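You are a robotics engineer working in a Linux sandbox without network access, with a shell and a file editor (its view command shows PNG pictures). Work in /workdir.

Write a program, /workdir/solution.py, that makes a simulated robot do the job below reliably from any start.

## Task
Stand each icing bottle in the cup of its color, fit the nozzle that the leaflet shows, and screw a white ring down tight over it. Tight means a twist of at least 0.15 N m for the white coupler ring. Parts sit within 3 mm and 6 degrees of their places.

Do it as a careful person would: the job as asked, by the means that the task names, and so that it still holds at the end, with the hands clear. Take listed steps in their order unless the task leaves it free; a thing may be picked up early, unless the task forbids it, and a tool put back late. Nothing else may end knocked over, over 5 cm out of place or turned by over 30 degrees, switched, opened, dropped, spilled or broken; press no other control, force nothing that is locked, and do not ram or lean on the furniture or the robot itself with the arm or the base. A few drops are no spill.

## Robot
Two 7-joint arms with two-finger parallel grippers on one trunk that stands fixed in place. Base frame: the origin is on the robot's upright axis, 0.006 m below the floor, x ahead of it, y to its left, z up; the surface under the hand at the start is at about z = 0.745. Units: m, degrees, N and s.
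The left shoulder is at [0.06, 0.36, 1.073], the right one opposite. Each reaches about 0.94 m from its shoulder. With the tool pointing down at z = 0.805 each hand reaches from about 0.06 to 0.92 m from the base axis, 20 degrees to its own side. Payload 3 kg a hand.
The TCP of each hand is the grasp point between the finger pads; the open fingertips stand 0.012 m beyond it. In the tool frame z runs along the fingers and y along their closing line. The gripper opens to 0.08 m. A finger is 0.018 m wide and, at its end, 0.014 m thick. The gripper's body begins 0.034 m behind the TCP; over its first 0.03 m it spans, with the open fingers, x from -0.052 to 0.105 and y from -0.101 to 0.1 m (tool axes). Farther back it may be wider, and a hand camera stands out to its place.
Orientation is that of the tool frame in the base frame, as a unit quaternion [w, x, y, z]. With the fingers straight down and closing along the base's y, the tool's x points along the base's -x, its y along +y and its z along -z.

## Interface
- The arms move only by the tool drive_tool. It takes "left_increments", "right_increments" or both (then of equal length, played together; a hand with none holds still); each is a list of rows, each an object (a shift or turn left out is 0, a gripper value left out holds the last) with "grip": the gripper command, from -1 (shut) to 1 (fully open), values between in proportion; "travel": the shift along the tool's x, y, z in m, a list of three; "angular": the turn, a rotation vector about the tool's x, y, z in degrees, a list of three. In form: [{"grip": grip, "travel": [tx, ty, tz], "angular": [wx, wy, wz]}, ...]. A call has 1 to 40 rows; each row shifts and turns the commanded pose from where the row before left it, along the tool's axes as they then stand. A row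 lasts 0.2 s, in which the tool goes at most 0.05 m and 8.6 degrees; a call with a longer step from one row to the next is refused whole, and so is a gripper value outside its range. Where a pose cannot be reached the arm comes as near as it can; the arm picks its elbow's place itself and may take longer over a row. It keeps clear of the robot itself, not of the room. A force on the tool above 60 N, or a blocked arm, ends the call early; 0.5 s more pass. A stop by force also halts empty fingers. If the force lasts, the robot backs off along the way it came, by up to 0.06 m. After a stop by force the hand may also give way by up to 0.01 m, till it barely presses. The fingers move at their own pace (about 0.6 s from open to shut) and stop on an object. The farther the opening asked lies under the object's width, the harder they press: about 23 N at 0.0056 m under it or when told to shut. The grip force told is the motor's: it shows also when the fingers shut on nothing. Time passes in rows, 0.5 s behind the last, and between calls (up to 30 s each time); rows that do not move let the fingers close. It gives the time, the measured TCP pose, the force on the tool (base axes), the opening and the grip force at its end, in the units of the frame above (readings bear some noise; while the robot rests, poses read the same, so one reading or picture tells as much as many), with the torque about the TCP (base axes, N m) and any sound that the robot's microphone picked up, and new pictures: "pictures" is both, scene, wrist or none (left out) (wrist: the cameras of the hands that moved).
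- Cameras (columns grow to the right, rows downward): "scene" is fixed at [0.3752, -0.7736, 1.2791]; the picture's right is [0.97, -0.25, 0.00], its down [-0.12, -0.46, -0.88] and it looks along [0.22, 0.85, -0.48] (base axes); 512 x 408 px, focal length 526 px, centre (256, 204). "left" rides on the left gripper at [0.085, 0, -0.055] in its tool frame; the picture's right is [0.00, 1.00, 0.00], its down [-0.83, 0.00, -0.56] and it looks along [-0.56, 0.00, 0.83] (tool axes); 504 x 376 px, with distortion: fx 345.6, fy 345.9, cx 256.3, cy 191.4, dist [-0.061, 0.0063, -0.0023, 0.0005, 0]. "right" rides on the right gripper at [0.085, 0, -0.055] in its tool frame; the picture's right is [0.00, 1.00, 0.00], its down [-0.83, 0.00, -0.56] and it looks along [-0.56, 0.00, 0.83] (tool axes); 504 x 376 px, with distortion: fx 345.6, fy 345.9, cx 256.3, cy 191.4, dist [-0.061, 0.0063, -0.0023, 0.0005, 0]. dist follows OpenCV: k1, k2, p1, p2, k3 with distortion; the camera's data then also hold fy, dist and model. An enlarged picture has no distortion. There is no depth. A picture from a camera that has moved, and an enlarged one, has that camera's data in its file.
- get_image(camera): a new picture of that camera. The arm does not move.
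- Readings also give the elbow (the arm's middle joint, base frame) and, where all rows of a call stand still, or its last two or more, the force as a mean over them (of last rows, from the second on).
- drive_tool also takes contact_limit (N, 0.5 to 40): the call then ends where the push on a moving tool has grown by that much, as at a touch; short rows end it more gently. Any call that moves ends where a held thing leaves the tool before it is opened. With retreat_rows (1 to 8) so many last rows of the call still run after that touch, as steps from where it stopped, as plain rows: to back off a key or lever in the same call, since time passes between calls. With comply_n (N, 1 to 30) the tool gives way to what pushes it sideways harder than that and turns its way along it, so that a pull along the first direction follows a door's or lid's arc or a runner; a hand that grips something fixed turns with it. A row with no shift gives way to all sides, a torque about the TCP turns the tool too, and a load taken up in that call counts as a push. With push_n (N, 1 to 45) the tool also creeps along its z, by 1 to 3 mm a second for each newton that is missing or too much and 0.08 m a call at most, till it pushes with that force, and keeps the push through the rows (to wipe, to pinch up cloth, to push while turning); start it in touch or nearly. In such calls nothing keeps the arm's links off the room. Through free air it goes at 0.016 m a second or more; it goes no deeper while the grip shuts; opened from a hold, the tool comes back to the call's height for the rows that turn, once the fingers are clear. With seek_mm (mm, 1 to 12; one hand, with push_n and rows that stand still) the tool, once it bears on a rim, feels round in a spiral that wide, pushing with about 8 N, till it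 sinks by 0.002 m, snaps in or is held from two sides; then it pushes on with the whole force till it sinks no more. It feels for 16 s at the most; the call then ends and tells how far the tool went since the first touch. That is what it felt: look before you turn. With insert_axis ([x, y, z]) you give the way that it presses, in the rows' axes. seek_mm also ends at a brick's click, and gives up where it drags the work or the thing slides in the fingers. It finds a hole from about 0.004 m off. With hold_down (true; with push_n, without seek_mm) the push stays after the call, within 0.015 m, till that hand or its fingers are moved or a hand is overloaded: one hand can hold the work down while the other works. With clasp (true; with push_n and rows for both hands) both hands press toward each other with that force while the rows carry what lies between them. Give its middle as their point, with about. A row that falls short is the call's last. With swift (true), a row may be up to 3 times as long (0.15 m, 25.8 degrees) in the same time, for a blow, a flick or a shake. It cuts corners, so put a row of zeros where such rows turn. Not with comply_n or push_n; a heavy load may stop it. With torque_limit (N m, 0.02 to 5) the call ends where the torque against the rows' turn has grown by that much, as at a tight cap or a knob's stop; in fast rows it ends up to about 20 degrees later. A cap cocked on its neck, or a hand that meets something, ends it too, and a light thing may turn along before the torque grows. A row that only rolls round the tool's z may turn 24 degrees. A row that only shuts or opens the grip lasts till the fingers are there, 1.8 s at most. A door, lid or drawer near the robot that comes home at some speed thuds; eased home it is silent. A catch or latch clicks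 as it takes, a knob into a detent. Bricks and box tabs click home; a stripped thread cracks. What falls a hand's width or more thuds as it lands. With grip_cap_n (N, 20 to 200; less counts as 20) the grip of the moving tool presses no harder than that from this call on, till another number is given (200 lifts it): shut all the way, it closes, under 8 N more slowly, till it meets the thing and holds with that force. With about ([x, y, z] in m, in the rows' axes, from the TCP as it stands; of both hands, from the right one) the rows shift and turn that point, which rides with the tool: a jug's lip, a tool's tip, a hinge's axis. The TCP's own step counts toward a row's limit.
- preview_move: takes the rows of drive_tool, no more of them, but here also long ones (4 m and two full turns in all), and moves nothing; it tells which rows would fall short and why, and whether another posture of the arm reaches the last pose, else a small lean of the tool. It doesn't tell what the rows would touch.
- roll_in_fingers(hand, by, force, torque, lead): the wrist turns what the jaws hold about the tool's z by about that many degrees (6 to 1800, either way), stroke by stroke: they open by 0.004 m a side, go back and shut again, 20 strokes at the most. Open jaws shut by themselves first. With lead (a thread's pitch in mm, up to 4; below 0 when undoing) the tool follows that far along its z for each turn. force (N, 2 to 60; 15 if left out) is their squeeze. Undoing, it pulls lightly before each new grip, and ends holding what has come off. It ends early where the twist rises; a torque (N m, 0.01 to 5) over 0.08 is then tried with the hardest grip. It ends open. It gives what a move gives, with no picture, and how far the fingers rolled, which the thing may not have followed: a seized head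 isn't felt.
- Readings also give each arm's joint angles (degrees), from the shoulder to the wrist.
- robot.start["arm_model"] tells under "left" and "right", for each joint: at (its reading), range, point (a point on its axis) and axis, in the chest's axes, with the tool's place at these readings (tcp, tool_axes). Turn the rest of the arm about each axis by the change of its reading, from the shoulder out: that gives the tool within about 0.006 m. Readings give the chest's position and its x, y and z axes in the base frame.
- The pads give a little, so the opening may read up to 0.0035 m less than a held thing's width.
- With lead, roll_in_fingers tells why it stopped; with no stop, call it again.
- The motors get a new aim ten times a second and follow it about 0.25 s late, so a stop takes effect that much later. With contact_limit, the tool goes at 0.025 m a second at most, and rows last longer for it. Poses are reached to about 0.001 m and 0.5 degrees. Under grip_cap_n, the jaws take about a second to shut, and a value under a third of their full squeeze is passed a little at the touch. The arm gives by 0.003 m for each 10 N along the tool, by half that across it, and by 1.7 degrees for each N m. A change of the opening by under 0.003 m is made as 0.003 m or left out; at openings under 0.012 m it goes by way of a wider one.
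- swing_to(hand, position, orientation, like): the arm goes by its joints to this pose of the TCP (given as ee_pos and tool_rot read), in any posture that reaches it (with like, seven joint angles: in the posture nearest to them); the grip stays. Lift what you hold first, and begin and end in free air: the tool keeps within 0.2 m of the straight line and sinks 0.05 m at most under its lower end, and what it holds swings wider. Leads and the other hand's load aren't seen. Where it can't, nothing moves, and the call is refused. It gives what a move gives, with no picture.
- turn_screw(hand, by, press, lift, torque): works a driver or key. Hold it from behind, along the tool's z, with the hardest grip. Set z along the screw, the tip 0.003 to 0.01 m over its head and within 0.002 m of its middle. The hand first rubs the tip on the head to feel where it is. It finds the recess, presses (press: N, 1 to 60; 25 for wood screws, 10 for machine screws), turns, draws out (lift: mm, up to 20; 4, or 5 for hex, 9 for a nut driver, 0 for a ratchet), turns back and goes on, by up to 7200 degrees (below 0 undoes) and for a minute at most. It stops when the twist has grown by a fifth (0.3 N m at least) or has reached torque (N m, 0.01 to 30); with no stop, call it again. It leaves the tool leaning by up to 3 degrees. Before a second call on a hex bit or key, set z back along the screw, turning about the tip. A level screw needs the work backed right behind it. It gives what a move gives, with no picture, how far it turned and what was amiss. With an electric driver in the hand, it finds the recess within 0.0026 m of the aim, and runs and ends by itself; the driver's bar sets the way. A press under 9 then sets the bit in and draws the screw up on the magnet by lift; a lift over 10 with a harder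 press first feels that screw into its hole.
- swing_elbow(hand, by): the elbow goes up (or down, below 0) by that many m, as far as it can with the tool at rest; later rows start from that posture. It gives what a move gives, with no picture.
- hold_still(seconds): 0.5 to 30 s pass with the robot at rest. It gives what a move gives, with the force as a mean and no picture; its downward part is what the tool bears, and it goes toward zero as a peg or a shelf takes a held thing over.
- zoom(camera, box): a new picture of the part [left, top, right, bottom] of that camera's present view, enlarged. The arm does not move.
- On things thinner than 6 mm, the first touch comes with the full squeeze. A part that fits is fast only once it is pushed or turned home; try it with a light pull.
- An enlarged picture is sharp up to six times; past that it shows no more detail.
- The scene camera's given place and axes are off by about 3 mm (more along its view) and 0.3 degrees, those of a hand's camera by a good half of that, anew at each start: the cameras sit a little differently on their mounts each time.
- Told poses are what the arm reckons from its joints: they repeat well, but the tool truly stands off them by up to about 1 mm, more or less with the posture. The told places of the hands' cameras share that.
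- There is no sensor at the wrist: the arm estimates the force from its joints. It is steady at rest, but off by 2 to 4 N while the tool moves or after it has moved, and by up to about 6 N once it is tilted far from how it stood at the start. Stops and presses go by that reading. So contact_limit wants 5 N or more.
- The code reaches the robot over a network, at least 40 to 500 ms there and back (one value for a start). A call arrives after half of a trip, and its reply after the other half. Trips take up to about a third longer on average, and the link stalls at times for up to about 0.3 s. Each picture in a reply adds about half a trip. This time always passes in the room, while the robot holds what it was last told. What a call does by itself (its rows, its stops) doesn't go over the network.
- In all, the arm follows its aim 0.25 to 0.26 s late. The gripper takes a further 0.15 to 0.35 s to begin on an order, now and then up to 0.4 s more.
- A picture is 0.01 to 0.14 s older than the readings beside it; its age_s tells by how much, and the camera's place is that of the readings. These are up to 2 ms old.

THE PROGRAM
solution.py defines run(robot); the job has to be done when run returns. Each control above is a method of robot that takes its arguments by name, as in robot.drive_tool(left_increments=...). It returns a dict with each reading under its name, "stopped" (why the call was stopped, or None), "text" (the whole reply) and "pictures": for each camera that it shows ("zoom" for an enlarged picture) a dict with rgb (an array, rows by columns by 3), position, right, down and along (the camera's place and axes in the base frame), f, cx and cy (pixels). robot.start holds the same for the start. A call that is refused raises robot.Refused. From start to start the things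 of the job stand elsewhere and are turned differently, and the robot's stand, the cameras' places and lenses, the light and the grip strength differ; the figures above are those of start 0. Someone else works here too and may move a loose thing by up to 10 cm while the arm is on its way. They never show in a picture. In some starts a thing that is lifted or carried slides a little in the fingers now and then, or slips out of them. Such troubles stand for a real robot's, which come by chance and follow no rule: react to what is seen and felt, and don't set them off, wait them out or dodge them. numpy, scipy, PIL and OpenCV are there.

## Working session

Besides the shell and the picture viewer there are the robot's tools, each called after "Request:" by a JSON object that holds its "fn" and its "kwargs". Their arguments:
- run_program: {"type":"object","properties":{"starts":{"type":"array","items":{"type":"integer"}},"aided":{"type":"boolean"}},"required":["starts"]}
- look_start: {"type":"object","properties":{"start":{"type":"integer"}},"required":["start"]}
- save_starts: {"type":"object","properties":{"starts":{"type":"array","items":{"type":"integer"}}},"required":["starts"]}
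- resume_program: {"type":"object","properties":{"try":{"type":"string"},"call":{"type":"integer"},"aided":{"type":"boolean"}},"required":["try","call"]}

Start 0 reads:
clock: 0.0
left_ee_pos: [0.4637, 0.2973, 1.0746]
left_tool_rot: [0.0, 0.0, 1.0, 0.0]
left_contact_force: [0.0, 0.0, 0.0]
left_ft_torque: [0.0, 0.0, 0.0]
left_gripper_width: 0.0802
left_grip_force: 0.0
left_joint angles: [3.9, -24.5, 4.7, 143.3, 2.2, 61.1, 7.0]
left_elbow: [0.0031, 0.3569, 1.3951]
right_ee_pos: [0.5851, -0.1842, 1.0612]
right_tool_rot: [0.001, 0.0, 1.0, 0.001]
right_contact_force: [0.0, 0.0, 0.0]
right_ft_torque: [0.0, 0.0, 0.0]
right_gripper_width: 0.0802
right_grip_force: 0.2
right_joint angles: [14.1, 1.5, 4.4, 118.2, -0.1, 60.2, 18.6]
right_elbow: [0.147, -0.3319, 1.387]
chest position: [0.0, -0.0001, 1.0729]
chest axes: [[1.0, 0.0005, 0.0], [-0.0005, 1.0, 0.0], [0.0, 0.0, 1.0]]
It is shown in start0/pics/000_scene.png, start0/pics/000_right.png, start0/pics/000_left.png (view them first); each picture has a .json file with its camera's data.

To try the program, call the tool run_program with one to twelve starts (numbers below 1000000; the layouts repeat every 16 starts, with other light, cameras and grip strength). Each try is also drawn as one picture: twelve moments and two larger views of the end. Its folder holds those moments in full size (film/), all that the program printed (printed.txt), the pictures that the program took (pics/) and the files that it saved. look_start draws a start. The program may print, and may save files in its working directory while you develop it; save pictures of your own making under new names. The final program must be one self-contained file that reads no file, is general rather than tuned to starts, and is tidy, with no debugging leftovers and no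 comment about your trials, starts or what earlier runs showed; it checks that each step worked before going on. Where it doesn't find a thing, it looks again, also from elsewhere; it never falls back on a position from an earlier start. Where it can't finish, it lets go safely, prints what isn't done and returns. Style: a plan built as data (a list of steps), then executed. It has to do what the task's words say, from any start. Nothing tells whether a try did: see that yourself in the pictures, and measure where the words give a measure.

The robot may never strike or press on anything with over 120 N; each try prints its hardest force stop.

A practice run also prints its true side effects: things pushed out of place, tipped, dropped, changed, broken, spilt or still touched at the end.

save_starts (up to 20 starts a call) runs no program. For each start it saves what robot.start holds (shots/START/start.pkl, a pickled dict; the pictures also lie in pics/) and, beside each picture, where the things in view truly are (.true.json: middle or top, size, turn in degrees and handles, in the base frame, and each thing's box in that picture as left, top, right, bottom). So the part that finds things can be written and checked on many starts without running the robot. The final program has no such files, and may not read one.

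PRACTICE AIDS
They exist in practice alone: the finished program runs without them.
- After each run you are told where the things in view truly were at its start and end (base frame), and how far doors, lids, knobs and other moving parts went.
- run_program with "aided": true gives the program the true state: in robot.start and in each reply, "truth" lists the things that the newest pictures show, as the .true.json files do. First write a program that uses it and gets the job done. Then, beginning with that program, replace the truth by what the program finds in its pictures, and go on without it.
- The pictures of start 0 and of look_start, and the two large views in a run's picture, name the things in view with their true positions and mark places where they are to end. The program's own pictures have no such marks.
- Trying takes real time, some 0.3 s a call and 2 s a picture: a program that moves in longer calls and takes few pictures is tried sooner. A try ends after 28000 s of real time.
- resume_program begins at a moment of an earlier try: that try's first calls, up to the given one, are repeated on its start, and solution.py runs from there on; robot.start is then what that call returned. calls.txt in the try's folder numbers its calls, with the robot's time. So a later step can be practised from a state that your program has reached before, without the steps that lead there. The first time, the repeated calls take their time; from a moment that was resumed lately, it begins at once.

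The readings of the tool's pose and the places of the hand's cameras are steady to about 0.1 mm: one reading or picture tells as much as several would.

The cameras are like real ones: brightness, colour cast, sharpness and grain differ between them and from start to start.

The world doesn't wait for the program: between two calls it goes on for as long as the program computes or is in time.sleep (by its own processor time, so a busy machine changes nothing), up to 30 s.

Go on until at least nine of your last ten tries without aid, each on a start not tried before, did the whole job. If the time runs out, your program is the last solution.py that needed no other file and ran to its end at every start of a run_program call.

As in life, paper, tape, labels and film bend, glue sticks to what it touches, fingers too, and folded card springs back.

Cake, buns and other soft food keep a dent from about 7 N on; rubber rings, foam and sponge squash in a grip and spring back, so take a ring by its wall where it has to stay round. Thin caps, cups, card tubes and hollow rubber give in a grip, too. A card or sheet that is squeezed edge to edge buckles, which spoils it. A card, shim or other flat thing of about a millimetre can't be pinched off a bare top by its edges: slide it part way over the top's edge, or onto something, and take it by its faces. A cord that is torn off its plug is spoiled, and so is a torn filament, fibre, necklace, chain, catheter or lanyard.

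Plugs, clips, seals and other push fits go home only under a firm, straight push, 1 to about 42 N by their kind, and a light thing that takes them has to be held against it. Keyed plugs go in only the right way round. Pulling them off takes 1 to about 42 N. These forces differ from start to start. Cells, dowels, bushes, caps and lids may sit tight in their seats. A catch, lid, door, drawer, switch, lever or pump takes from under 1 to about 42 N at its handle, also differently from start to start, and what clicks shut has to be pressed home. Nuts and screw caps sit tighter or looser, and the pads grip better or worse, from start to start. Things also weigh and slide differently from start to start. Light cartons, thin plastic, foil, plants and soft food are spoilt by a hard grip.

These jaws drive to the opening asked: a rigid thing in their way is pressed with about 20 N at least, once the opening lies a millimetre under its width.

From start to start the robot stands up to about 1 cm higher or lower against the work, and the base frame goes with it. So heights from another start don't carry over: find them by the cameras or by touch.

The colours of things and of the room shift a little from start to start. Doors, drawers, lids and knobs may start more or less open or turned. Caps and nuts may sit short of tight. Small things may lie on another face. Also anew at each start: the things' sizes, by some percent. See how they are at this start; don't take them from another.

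```bash
cd /workdir && ls -laR . | head -50 && cat start0/pics/*.json; nproc; free -g; python3 -c "import cv2, scipy, numpy; print(cv2.__version__, scipy.__version__, numpy.__version__)"
```

```text
.:
total 16
drwxr-xr-x  4 agent agent 4096 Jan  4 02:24 .
drwxr-xr-x 22 root  root  4096 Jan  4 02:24 ..
drwxr-xr-x  2 agent agent 4096 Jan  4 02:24 pics
drwxr-xr-x  3 agent agent 4096 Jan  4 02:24 start0

./pics:
total 8
drwxr-xr-x 2 agent agent 4096 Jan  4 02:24 .
drwxr-xr-x 4 agent agent 4096 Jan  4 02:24 ..

./start0:
total 12
drwxr-xr-x 3 agent agent 4096 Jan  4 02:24 .
drwxr-xr-x 4 agent agent 4096 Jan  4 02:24 ..
drwxr-xr-x 2 agent agent 4096 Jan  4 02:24 pics

./start0/pics:
total 796
drwxr-xr-x 2 agent agent   4096 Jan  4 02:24 .
drwxr-xr-x 3 agent agent   4096 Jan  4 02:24 ..
-rw-r--r-- 1 agent agent    270 Jan  1  1970 000_left.json
-rw-r--r-- 1 agent agent 257522 Jan  1  1970 000_left.png
-rw-r--r-- 1 agent agent    273 Jan  1  1970 000_right.json
-rw-r--r-- 1 agent agent 260035 Jan  1  1970 000_right.png
-rw-r--r-- 1 agent agent    199 Jan  1  1970 000_scene.json
-rw-r--r-- 1 agent agent 273024 Jan  1  1970 000_scene.png
{"position": [0.3783, 0.298, 1.1302], "right": [-0.0003, 1.0, -0.0], "down": [0.8259, 0.0003, 0.5639], "along": [0.5639, 0.0002, -0.8259], "f": 345.6, "cx": 256.3, "cy": 191.4, "fy": 345.9, "dist": [-0.061, 0.0063, -0.0023, 0.0005, 0], "model": "radial", "age_s": 0.037}{"position": [0.4995, -0.1841, 1.1165], "right": [0.0008, 1.0, 0.0007], "down": [0.8252, -0.001, 0.5649], "along": [0.5649, 0.0002, -0.8252], "f": 345.6, "cx": 256.3, "cy": 191.4, "fy": 345.9, "dist": [-0.061, 0.0063, -0.0023, 0.0005, 0], "model": "radial", "age_s": 0.031}{"position": [0.3752, -0.7736, 1.2791], "right": [0.9685, -0.2491, 0.0], "down": [-0.1188, -0.4619, -0.8789],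 "along": [0.2189, 0.8512, -0.4769], "f": 526.2, "cx": 256.0, "cy": 204.0, "age_s": 0.088}2
               total        used        free      shared  buff/cache   available
Mem:               3           0           3           0           0           3
Swap:              0           0           0
4.12.0 1.16.1 2.3.5
```

View /workdir/start0/pics/000_scene.png

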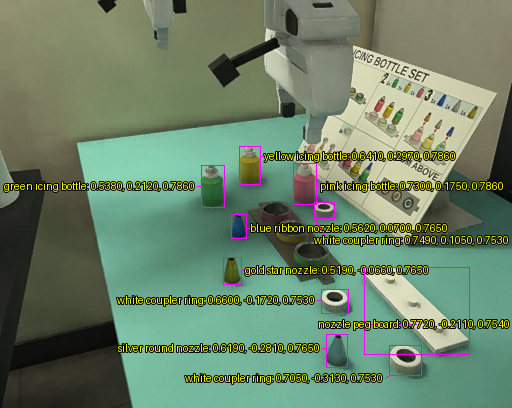

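View /workdir/start0/pics/000_right.png

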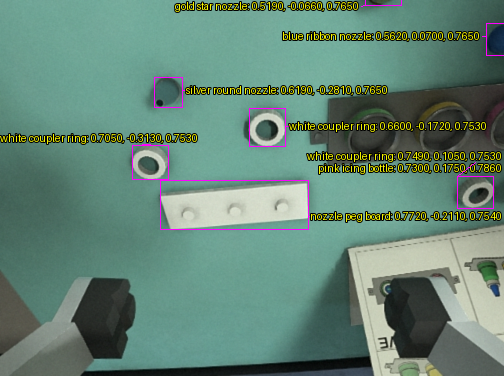

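View /workdir/start0/pics/000_left.png

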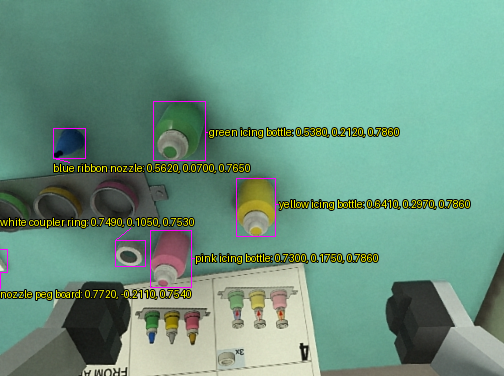

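Request:
{"fn": "save_starts", "kwargs": {"starts": [0,1,2,3,4,5,6,7,8,9,10,11,12,13,14,15]}}

```text
shots/0: start.pkl, pics/000_scene.true.json, pics/000_right.true.json, pics/000_left.true.json
shots/1: start.pkl, pics/000_scene.true.json, pics/000_right.true.json, pics/000_left.true.json
shots/2: start.pkl, pics/000_scene.true.json, pics/000_right.true.json, pics/000_left.true.json
shots/3: start.pkl, pics/000_scene.true.json, pics/000_right.true.json, pics/000_left.true.json
shots/4: start.pkl, pics/000_scene.true.json, pics/000_right.true.json, pics/000_left.true.json
shots/5: start.pkl, pics/000_scene.true.json, pics/000_right.true.json, pics/000_left.true.json
shots/6: start.pkl, pics/000_scene.true.json, pics/000_right.true.json, pics/000_left.true.json
shots/7: start.pkl, pics/000_scene.true.json, pics/000_right.true.json, pics/000_left.true.json
shots/8: start.pkl, pics/000_scene.true.json, pics/000_right.true.json, pics/000_left.true.json
shots/9: start.pkl, pics/000_scene.true.json, pics/000_right.true.json, pics/000_left.true.json
shots/10: start.pkl, pics/000_scene.true.json, pics/000_right.true.json, pics/000_left.true.json
shots/11: start.pkl, pics/000_scene.true.json, pics/000_right.true.json, pics/000_left.true.json
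shots/12: start.pkl, pics/000_scene.true.json, pics/000_right.true.json, pics/000_left.true.json
shots/13: start.pkl, pics/000_scene.true.json, pics/000_right.true.json, pics/000_left.true.json
shots/14: start.pkl, pics/000_scene.true.json, pics/000_right.true.json, pics/000_left.true.json
shots/15: start.pkl, pics/000_scene.true.json, pics/000_right.true.json, pics/000_left.true.json
```

```bash
cd /workdir && ls shots/0 shots/0/pics; cat shots/0/pics/000_scene.true.json; echo; cat shots/0/pics/000_right.true.json; python3 -c "
import pickle
d=pickle.load(open('shots/0/start.pkl','rb'))
for k,v in d.items():
    if k=='pictures':
        for c,p in v.items(): print(c,{a:(b if a!='rgb' else b.shape) for a,b in p.items()})
    else: print(k,repr(v))
"
```

```text
shots/0:
pics
start.pkl

shots/0/pics:
000_left.json
000_left.png
000_left.true.json
000_right.json
000_right.png
000_right.true.json
000_scene.json
000_scene.png
000_scene.true.json
{"time_s": 0.0, "things": [{"name": "pink icing bottle", "centre": [0.73, 0.175, 0.786], "size": [0.048, 0.048, 0.082], "yaw": -68.0, "tilt": 0, "foot_top_z": [0.745, 0.827], "box": [293, 163, 316, 204]}, {"name": "gold star nozzle", "centre": [0.519, -0.066, 0.765], "size": [0.029, 0.029, 0.04], "yaw": 117.0, "tilt": 0, "foot_top_z": [0.745, 0.785], "box": [223, 257, 241, 284]}, {"name": "yellow icing bottle", "centre": [0.641, 0.297, 0.786], "size": [0.048, 0.048, 0.082], "yaw": -24.0, "tilt": 0, "foot_top_z": [0.745, 0.827], "box": [239, 146, 260, 184]}, {"name": "silver round nozzle", "centre": [0.619, -0.281, 0.765], "size": [0.029, 0.029, 0.04], "yaw": -99.0, "tilt": 0, "foot_top_z": [0.745, 0.785], "box": [326, 334, 347, 367]}, {"name": "green icing bottle", "centre": [0.538, 0.212, 0.786], "size": [0.048, 0.048, 0.082], "yaw":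 -22.0, "tilt": 0, "foot_top_z": [0.745, 0.827], "box": [201, 165, 224, 207]}, {"name": "blue ribbon nozzle", "centre": [0.562, 0.07, 0.765], "size": [0.029, 0.029, 0.04], "yaw": 121.0, "tilt": 0, "foot_top_z": [0.745, 0.785], "box": [231, 214, 246, 238]}, {"name": "white coupler ring", "centre": [0.749, 0.105, 0.753], "size": [0.04, 0.04, 0.015], "yaw": 13.0, "tilt": 0, "foot_top_z": [0.746, 0.761], "box": [314, 202, 334, 218]}, {"name": "white coupler ring", "centre": [0.66, -0.172, 0.753], "size": [0.04, 0.04, 0.015], "yaw": -121.0, "tilt": 0, "foot_top_z": [0.746, 0.761], "box": [321, 289, 348, 313]}, {"name": "white coupler ring", "centre": [0.705, -0.313, 0.753], "size": [0.04, 0.04, 0.015], "yaw": -53.0, "tilt": 0, "foot_top_z": [0.746, 0.761], "box": [389, 345, 421, 375]}, {"name": "nozzle peg board", "centre": [0.772, -0.211, 0.754], "size": [0.19, 0.057, 0.017], "yaw": -84.0, "tilt": 0, "foot_top_z": [0.745, 0.763], "box": [364, 267, 469, 354]}]}
{"time_s": 0.0, "things": [{"name": "pink icing bottle", "centre": [0.73, 0.175, 0.786], "size": [0.048, 0.048, 0.082], "yaw": -68.0, "tilt": 0, "foot_top_z": [0.745, 0.827], "box": [510, 168, 520, 197]}, {"name": "gold star nozzle", "centre": [0.519, -0.066, 0.765], "size": [0.029, 0.029, 0.04], "yaw": 117.0, "tilt": 0, "foot_top_z": [0.745, 0.785], "box": [365, -8, 401, 5]}, {"name": "yellow icing bottle", "centre": [0.641, 0.297, 0.786], "size": [0.048, 0.048, 0.082], "yaw": -24.0, "tilt": 0, "foot_top_z": [0.745, 0.827]}, {"name": "silver round nozzle", "centre": [0.619, -0.281, 0.765], "size": [0.029, 0.029, 0.04], "yaw": -99.0, "tilt": 0, "foot_top_z": [0.745, 0.785], "box": [154, 77, 182, 107]}, {"name": "green icing bottle", "centre": [0.538, 0.212, 0.786], "size": [0.048, 0.048, 0.082], "yaw": -22.0, "tilt": 0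, "foot_top_z": [0.745, 0.827]}, {"name": "blue ribbon nozzle", "centre": [0.562, 0.07, 0.765], "size": [0.029, 0.029, 0.04], "yaw": 121.0, "tilt": 0, "foot_top_z": [0.745, 0.785], "box": [486, 23, 518, 55]}, {"name": "white coupler ring", "centre": [0.749, 0.105, 0.753], "size": [0.04, 0.04, 0.015], "yaw": 13.0, "tilt": 0, "foot_top_z": [0.746, 0.761], "box": [457, 176, 493, 208]}, {"name": "white coupler ring", "centre": [0.66, -0.172, 0.753], "size": [0.04, 0.04, 0.015], "yaw": -121.0, "tilt": 0, "foot_top_z": [0.746, 0.761], "box": [249, 108, 285, 146]}, {"name": "white coupler ring", "centre": [0.705, -0.313, 0.753], "size": [0.04, 0.04, 0.015], "yaw": -53.0, "tilt": 0, "foot_top_z": [0.746, 0.761], "box": [132, 145, 168, 179]}, {"name": "nozzle peg board", "centre": [0.772, -0.211, 0.754], "size": [0.19, 0.057, 0.017], "yaw": -84.0, "tilt": 0, "foot_top_z": [0.745, 0.763], "box": [160, 180, 308, 229]}]}stopped None
text 'clock: 0.0\nleft_ee_pos: [0.4637, 0.2973, 1.0746]\nleft_tool_rot: [0.0, 0.0, 1.0, 0.0]\nleft_contact_force: [0.0, 0.0, 0.0]\nleft_ft_torque: [0.0, 0.0, 0.0]\nleft_gripper_width: 0.0802\nleft_grip_force: 0.0\nleft_joint angles: [3.9, -24.5, 4.7, 143.3, 2.2, 61.1, 7.0]\nleft_elbow: [0.0031, 0.3569, 1.3951]\nright_ee_pos: [0.5851, -0.1842, 1.0612]\nright_tool_rot: [0.001, 0.0, 1.0, 0.001]\nright_contact_force: [0.0, 0.0, 0.0]\nright_ft_torque: [0.0, 0.0, 0.0]\nright_gripper_width: 0.0802\nright_grip_force: 0.2\nright_joint angles: [14.1, 1.5, 4.4, 118.2, -0.1, 60.2, 18.6]\nright_elbow: [0.147, -0.3319, 1.387]\nchest position: [0.0, -0.0001, 1.0729]\nchest axes: [[1.0, 0.0005, 0.0], [-0.0005, 1.0, 0.0], [0.0, 0.0, 1.0]]'
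clock 0.0
left_ee_pos [0.4637, 0.2973, 1.0746]
left_tool_rot [0.0, 0.0, 1.0, 0.0]
left_contact_force [0.0, 0.0, 0.0]
left_ft_torque [0.0, 0.0, 0.0]
left_gripper_width 0.0802
left_grip_force 0.0
left_joint angles [3.9, -24.5, 4.7, 143.3, 2.2, 61.1, 7.0]
left_elbow [0.0031, 0.3569, 1.3951]
right_ee_pos [0.5851, -0.1842, 1.0612]
right_tool_rot [0.001, 0.0, 1.0, 0.001]
right_contact_force [0.0, 0.0, 0.0]
right_ft_torque [0.0, 0.0, 0.0]
right_gripper_width 0.0802
right_grip_force 0.2
right_joint angles [14.1, 1.5, 4.4, 118.2, -0.1, 60.2, 18.6]
right_elbow [0.147, -0.3319, 1.387]
chest position [0.0, -0.0001, 1.0729]
chest axes [[1.0, 0.0005, 0.0], [-0.0005, 1.0, 0.0], [0.0, 0.0, 1.0]]
scene {'position': array([ 0.3752, -0.7736,  1.2791]), 'right': array([ 0.9685, -0.2491,  0.    ]), 'down': array([-0.1188, -0.4619, -0.8789]), 'along': array([ 0.2189,  0.8512, -0.4769]), 'f': 526.2, 'cx': 256.0, 'cy': 204.0, 'age_s': 0.088, 'rgb': (408, 512, 3)}
right {'position': array([ 0.4995, -0.1841,  1.1165]), 'right': array([8.e-04, 1.e+00, 7.e-04]), 'down': array([ 0.8252, -0.001 ,  0.5649]), 'along': array([ 5.649e-01,  2.000e-04, -8.252e-01]), 'f': 345.6, 'cx': 256.3, 'cy': 191.4, 'fy': 345.9, 'dist': array([-0.061 ,  0.0063, -0.0023,  0.0005,  0.    ]), 'model': 'radial', 'age_s': 0.031, 'rgb': (376, 504, 3)}
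left {'position': array([0.3783, 0.298 , 1.1302]), 'right': array([-3.e-04,  1.e+00, -0.e+00]), 'down': array([8.259e-01, 3.000e-04, 5.639e-01]), 'along': array([ 5.639e-01,  2.000e-04, -8.259e-01]), 'f': 345.6, 'cx': 256.3, 'cy': 191.4, 'fy': 345.9, 'dist': array([-0.061 ,  0.0063, -0.0023,  0.0005,  0.    ]), 'model': 'radial', 'age_s': 0.037, 'rgb': (376, 504, 3)}
arm_model {'left': {'at': [3.86, -24.48, 4.65, 143.31, 2.2, 61.1, 7.04], 'range': [[-164.0, 164.0], [-99.0, 99.0], [-164.0, 164.0], [6.0, 174.0], [-164.0, 164.0], [-33.0, 179.0], [-209.0, 119.0]], 'point': [[0.06, 0.36, 0.0], [0.06, 0.36, 0.0], [-0.0706, 0.3688, 0.2876], [0.0036, 0.3571, 0.3217], [0.3764, 0.3079, 0.2084], [0.3764, 0.3079, 0.2084], [0.4638, 0.2971, 0.1014]], 'axis': [[0.0, 0.0, -1.0], [0.0673, 0.9977, 0.0], [0.4134, -0.0279, -0.9101], [0.1408, 0.9895, 0.0336], [-0.869, 0.1072, 0.4831], [0.1225, 0.9925, 0.0], [-0.0002, 0.0, 1.0]], 'slides': [False, False, False, False, False, False, False], 'tcp': [0.4638, 0.2971, 0.0014], 'tool_axes': [[-1.0, -0.0001, -0.0002], [-0.0001, 1.0, 0.0], [0.0002, 0.0, -1.0]]}, 'right': {'at': [14.13, 1.53, 4.39, 118.18, -0.11, 60.19, 18.62], 'range': [[-164.0, 164.0], [-99.0, 99.0], [-164.0, 164.0], [6.0, 174.0], [-164.0, 164.0], [-33.0, 179.0], [-209.0, 119.0]], 'point': [[0.06, -0.36, 0.0], [0.06, -0.36, 0.0], [0.0682, -0.3579, 0.3159], [0.1464, -0.3317, 0.3137], [0.5013, -0.2126, 0.1951], [0.5013, -0.2126, 0.1951], [0.5849, -0.1844, 0.0882]], 'axis': [[0.0, 0.0, 1.0], [-0.2442, 0.9697, 0.0], [0.0259, 0.0065, 0.9996], [-0.3177, 0.9482, 0.002], [0.8233, 0.2769, -0.4956], [-0.3186, 0.9479, 0.0004], [0.0015, 0.0009, -1.0]], 'slides': [False, False, False, False, False, False, False], 'tcp': [0.5851, -0.1843, -0.0118], 'tool_axes': [[-1.0, 0.0008, -0.0015], [0.0008,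 1.0, 0.0009], [0.0015, 0.0009, -1.0]]}}
```

```bash
cd /workdir && mkdir -p dev && cat > dev/montage.py <<'E'
import pickle,cv2,numpy as np,sys
for cam in ['scene']:
  for g in range(2):
    ims=[]
    for s in range(g*8,g*8+8):
        d=pickle.load(open(f'shots/{s}/start.pkl','rb'))
        im=np.ascontiguousarray(d['pictures'][cam]['rgb'][:,:,::-1]).copy()
        cv2.putText(im,str(s),(5,25),0,0.9,(0,0,255),2)
        ims.append(im)
    ims.append(ims[0]*0)
    cv2.imwrite(f'dev/m_{cam}{g}.png',np.vstack([np.hstack(ims[i*3:i*3+3]) for i in range(3)]))
E
python3 dev/montage.py
```

```text
(no output)
```

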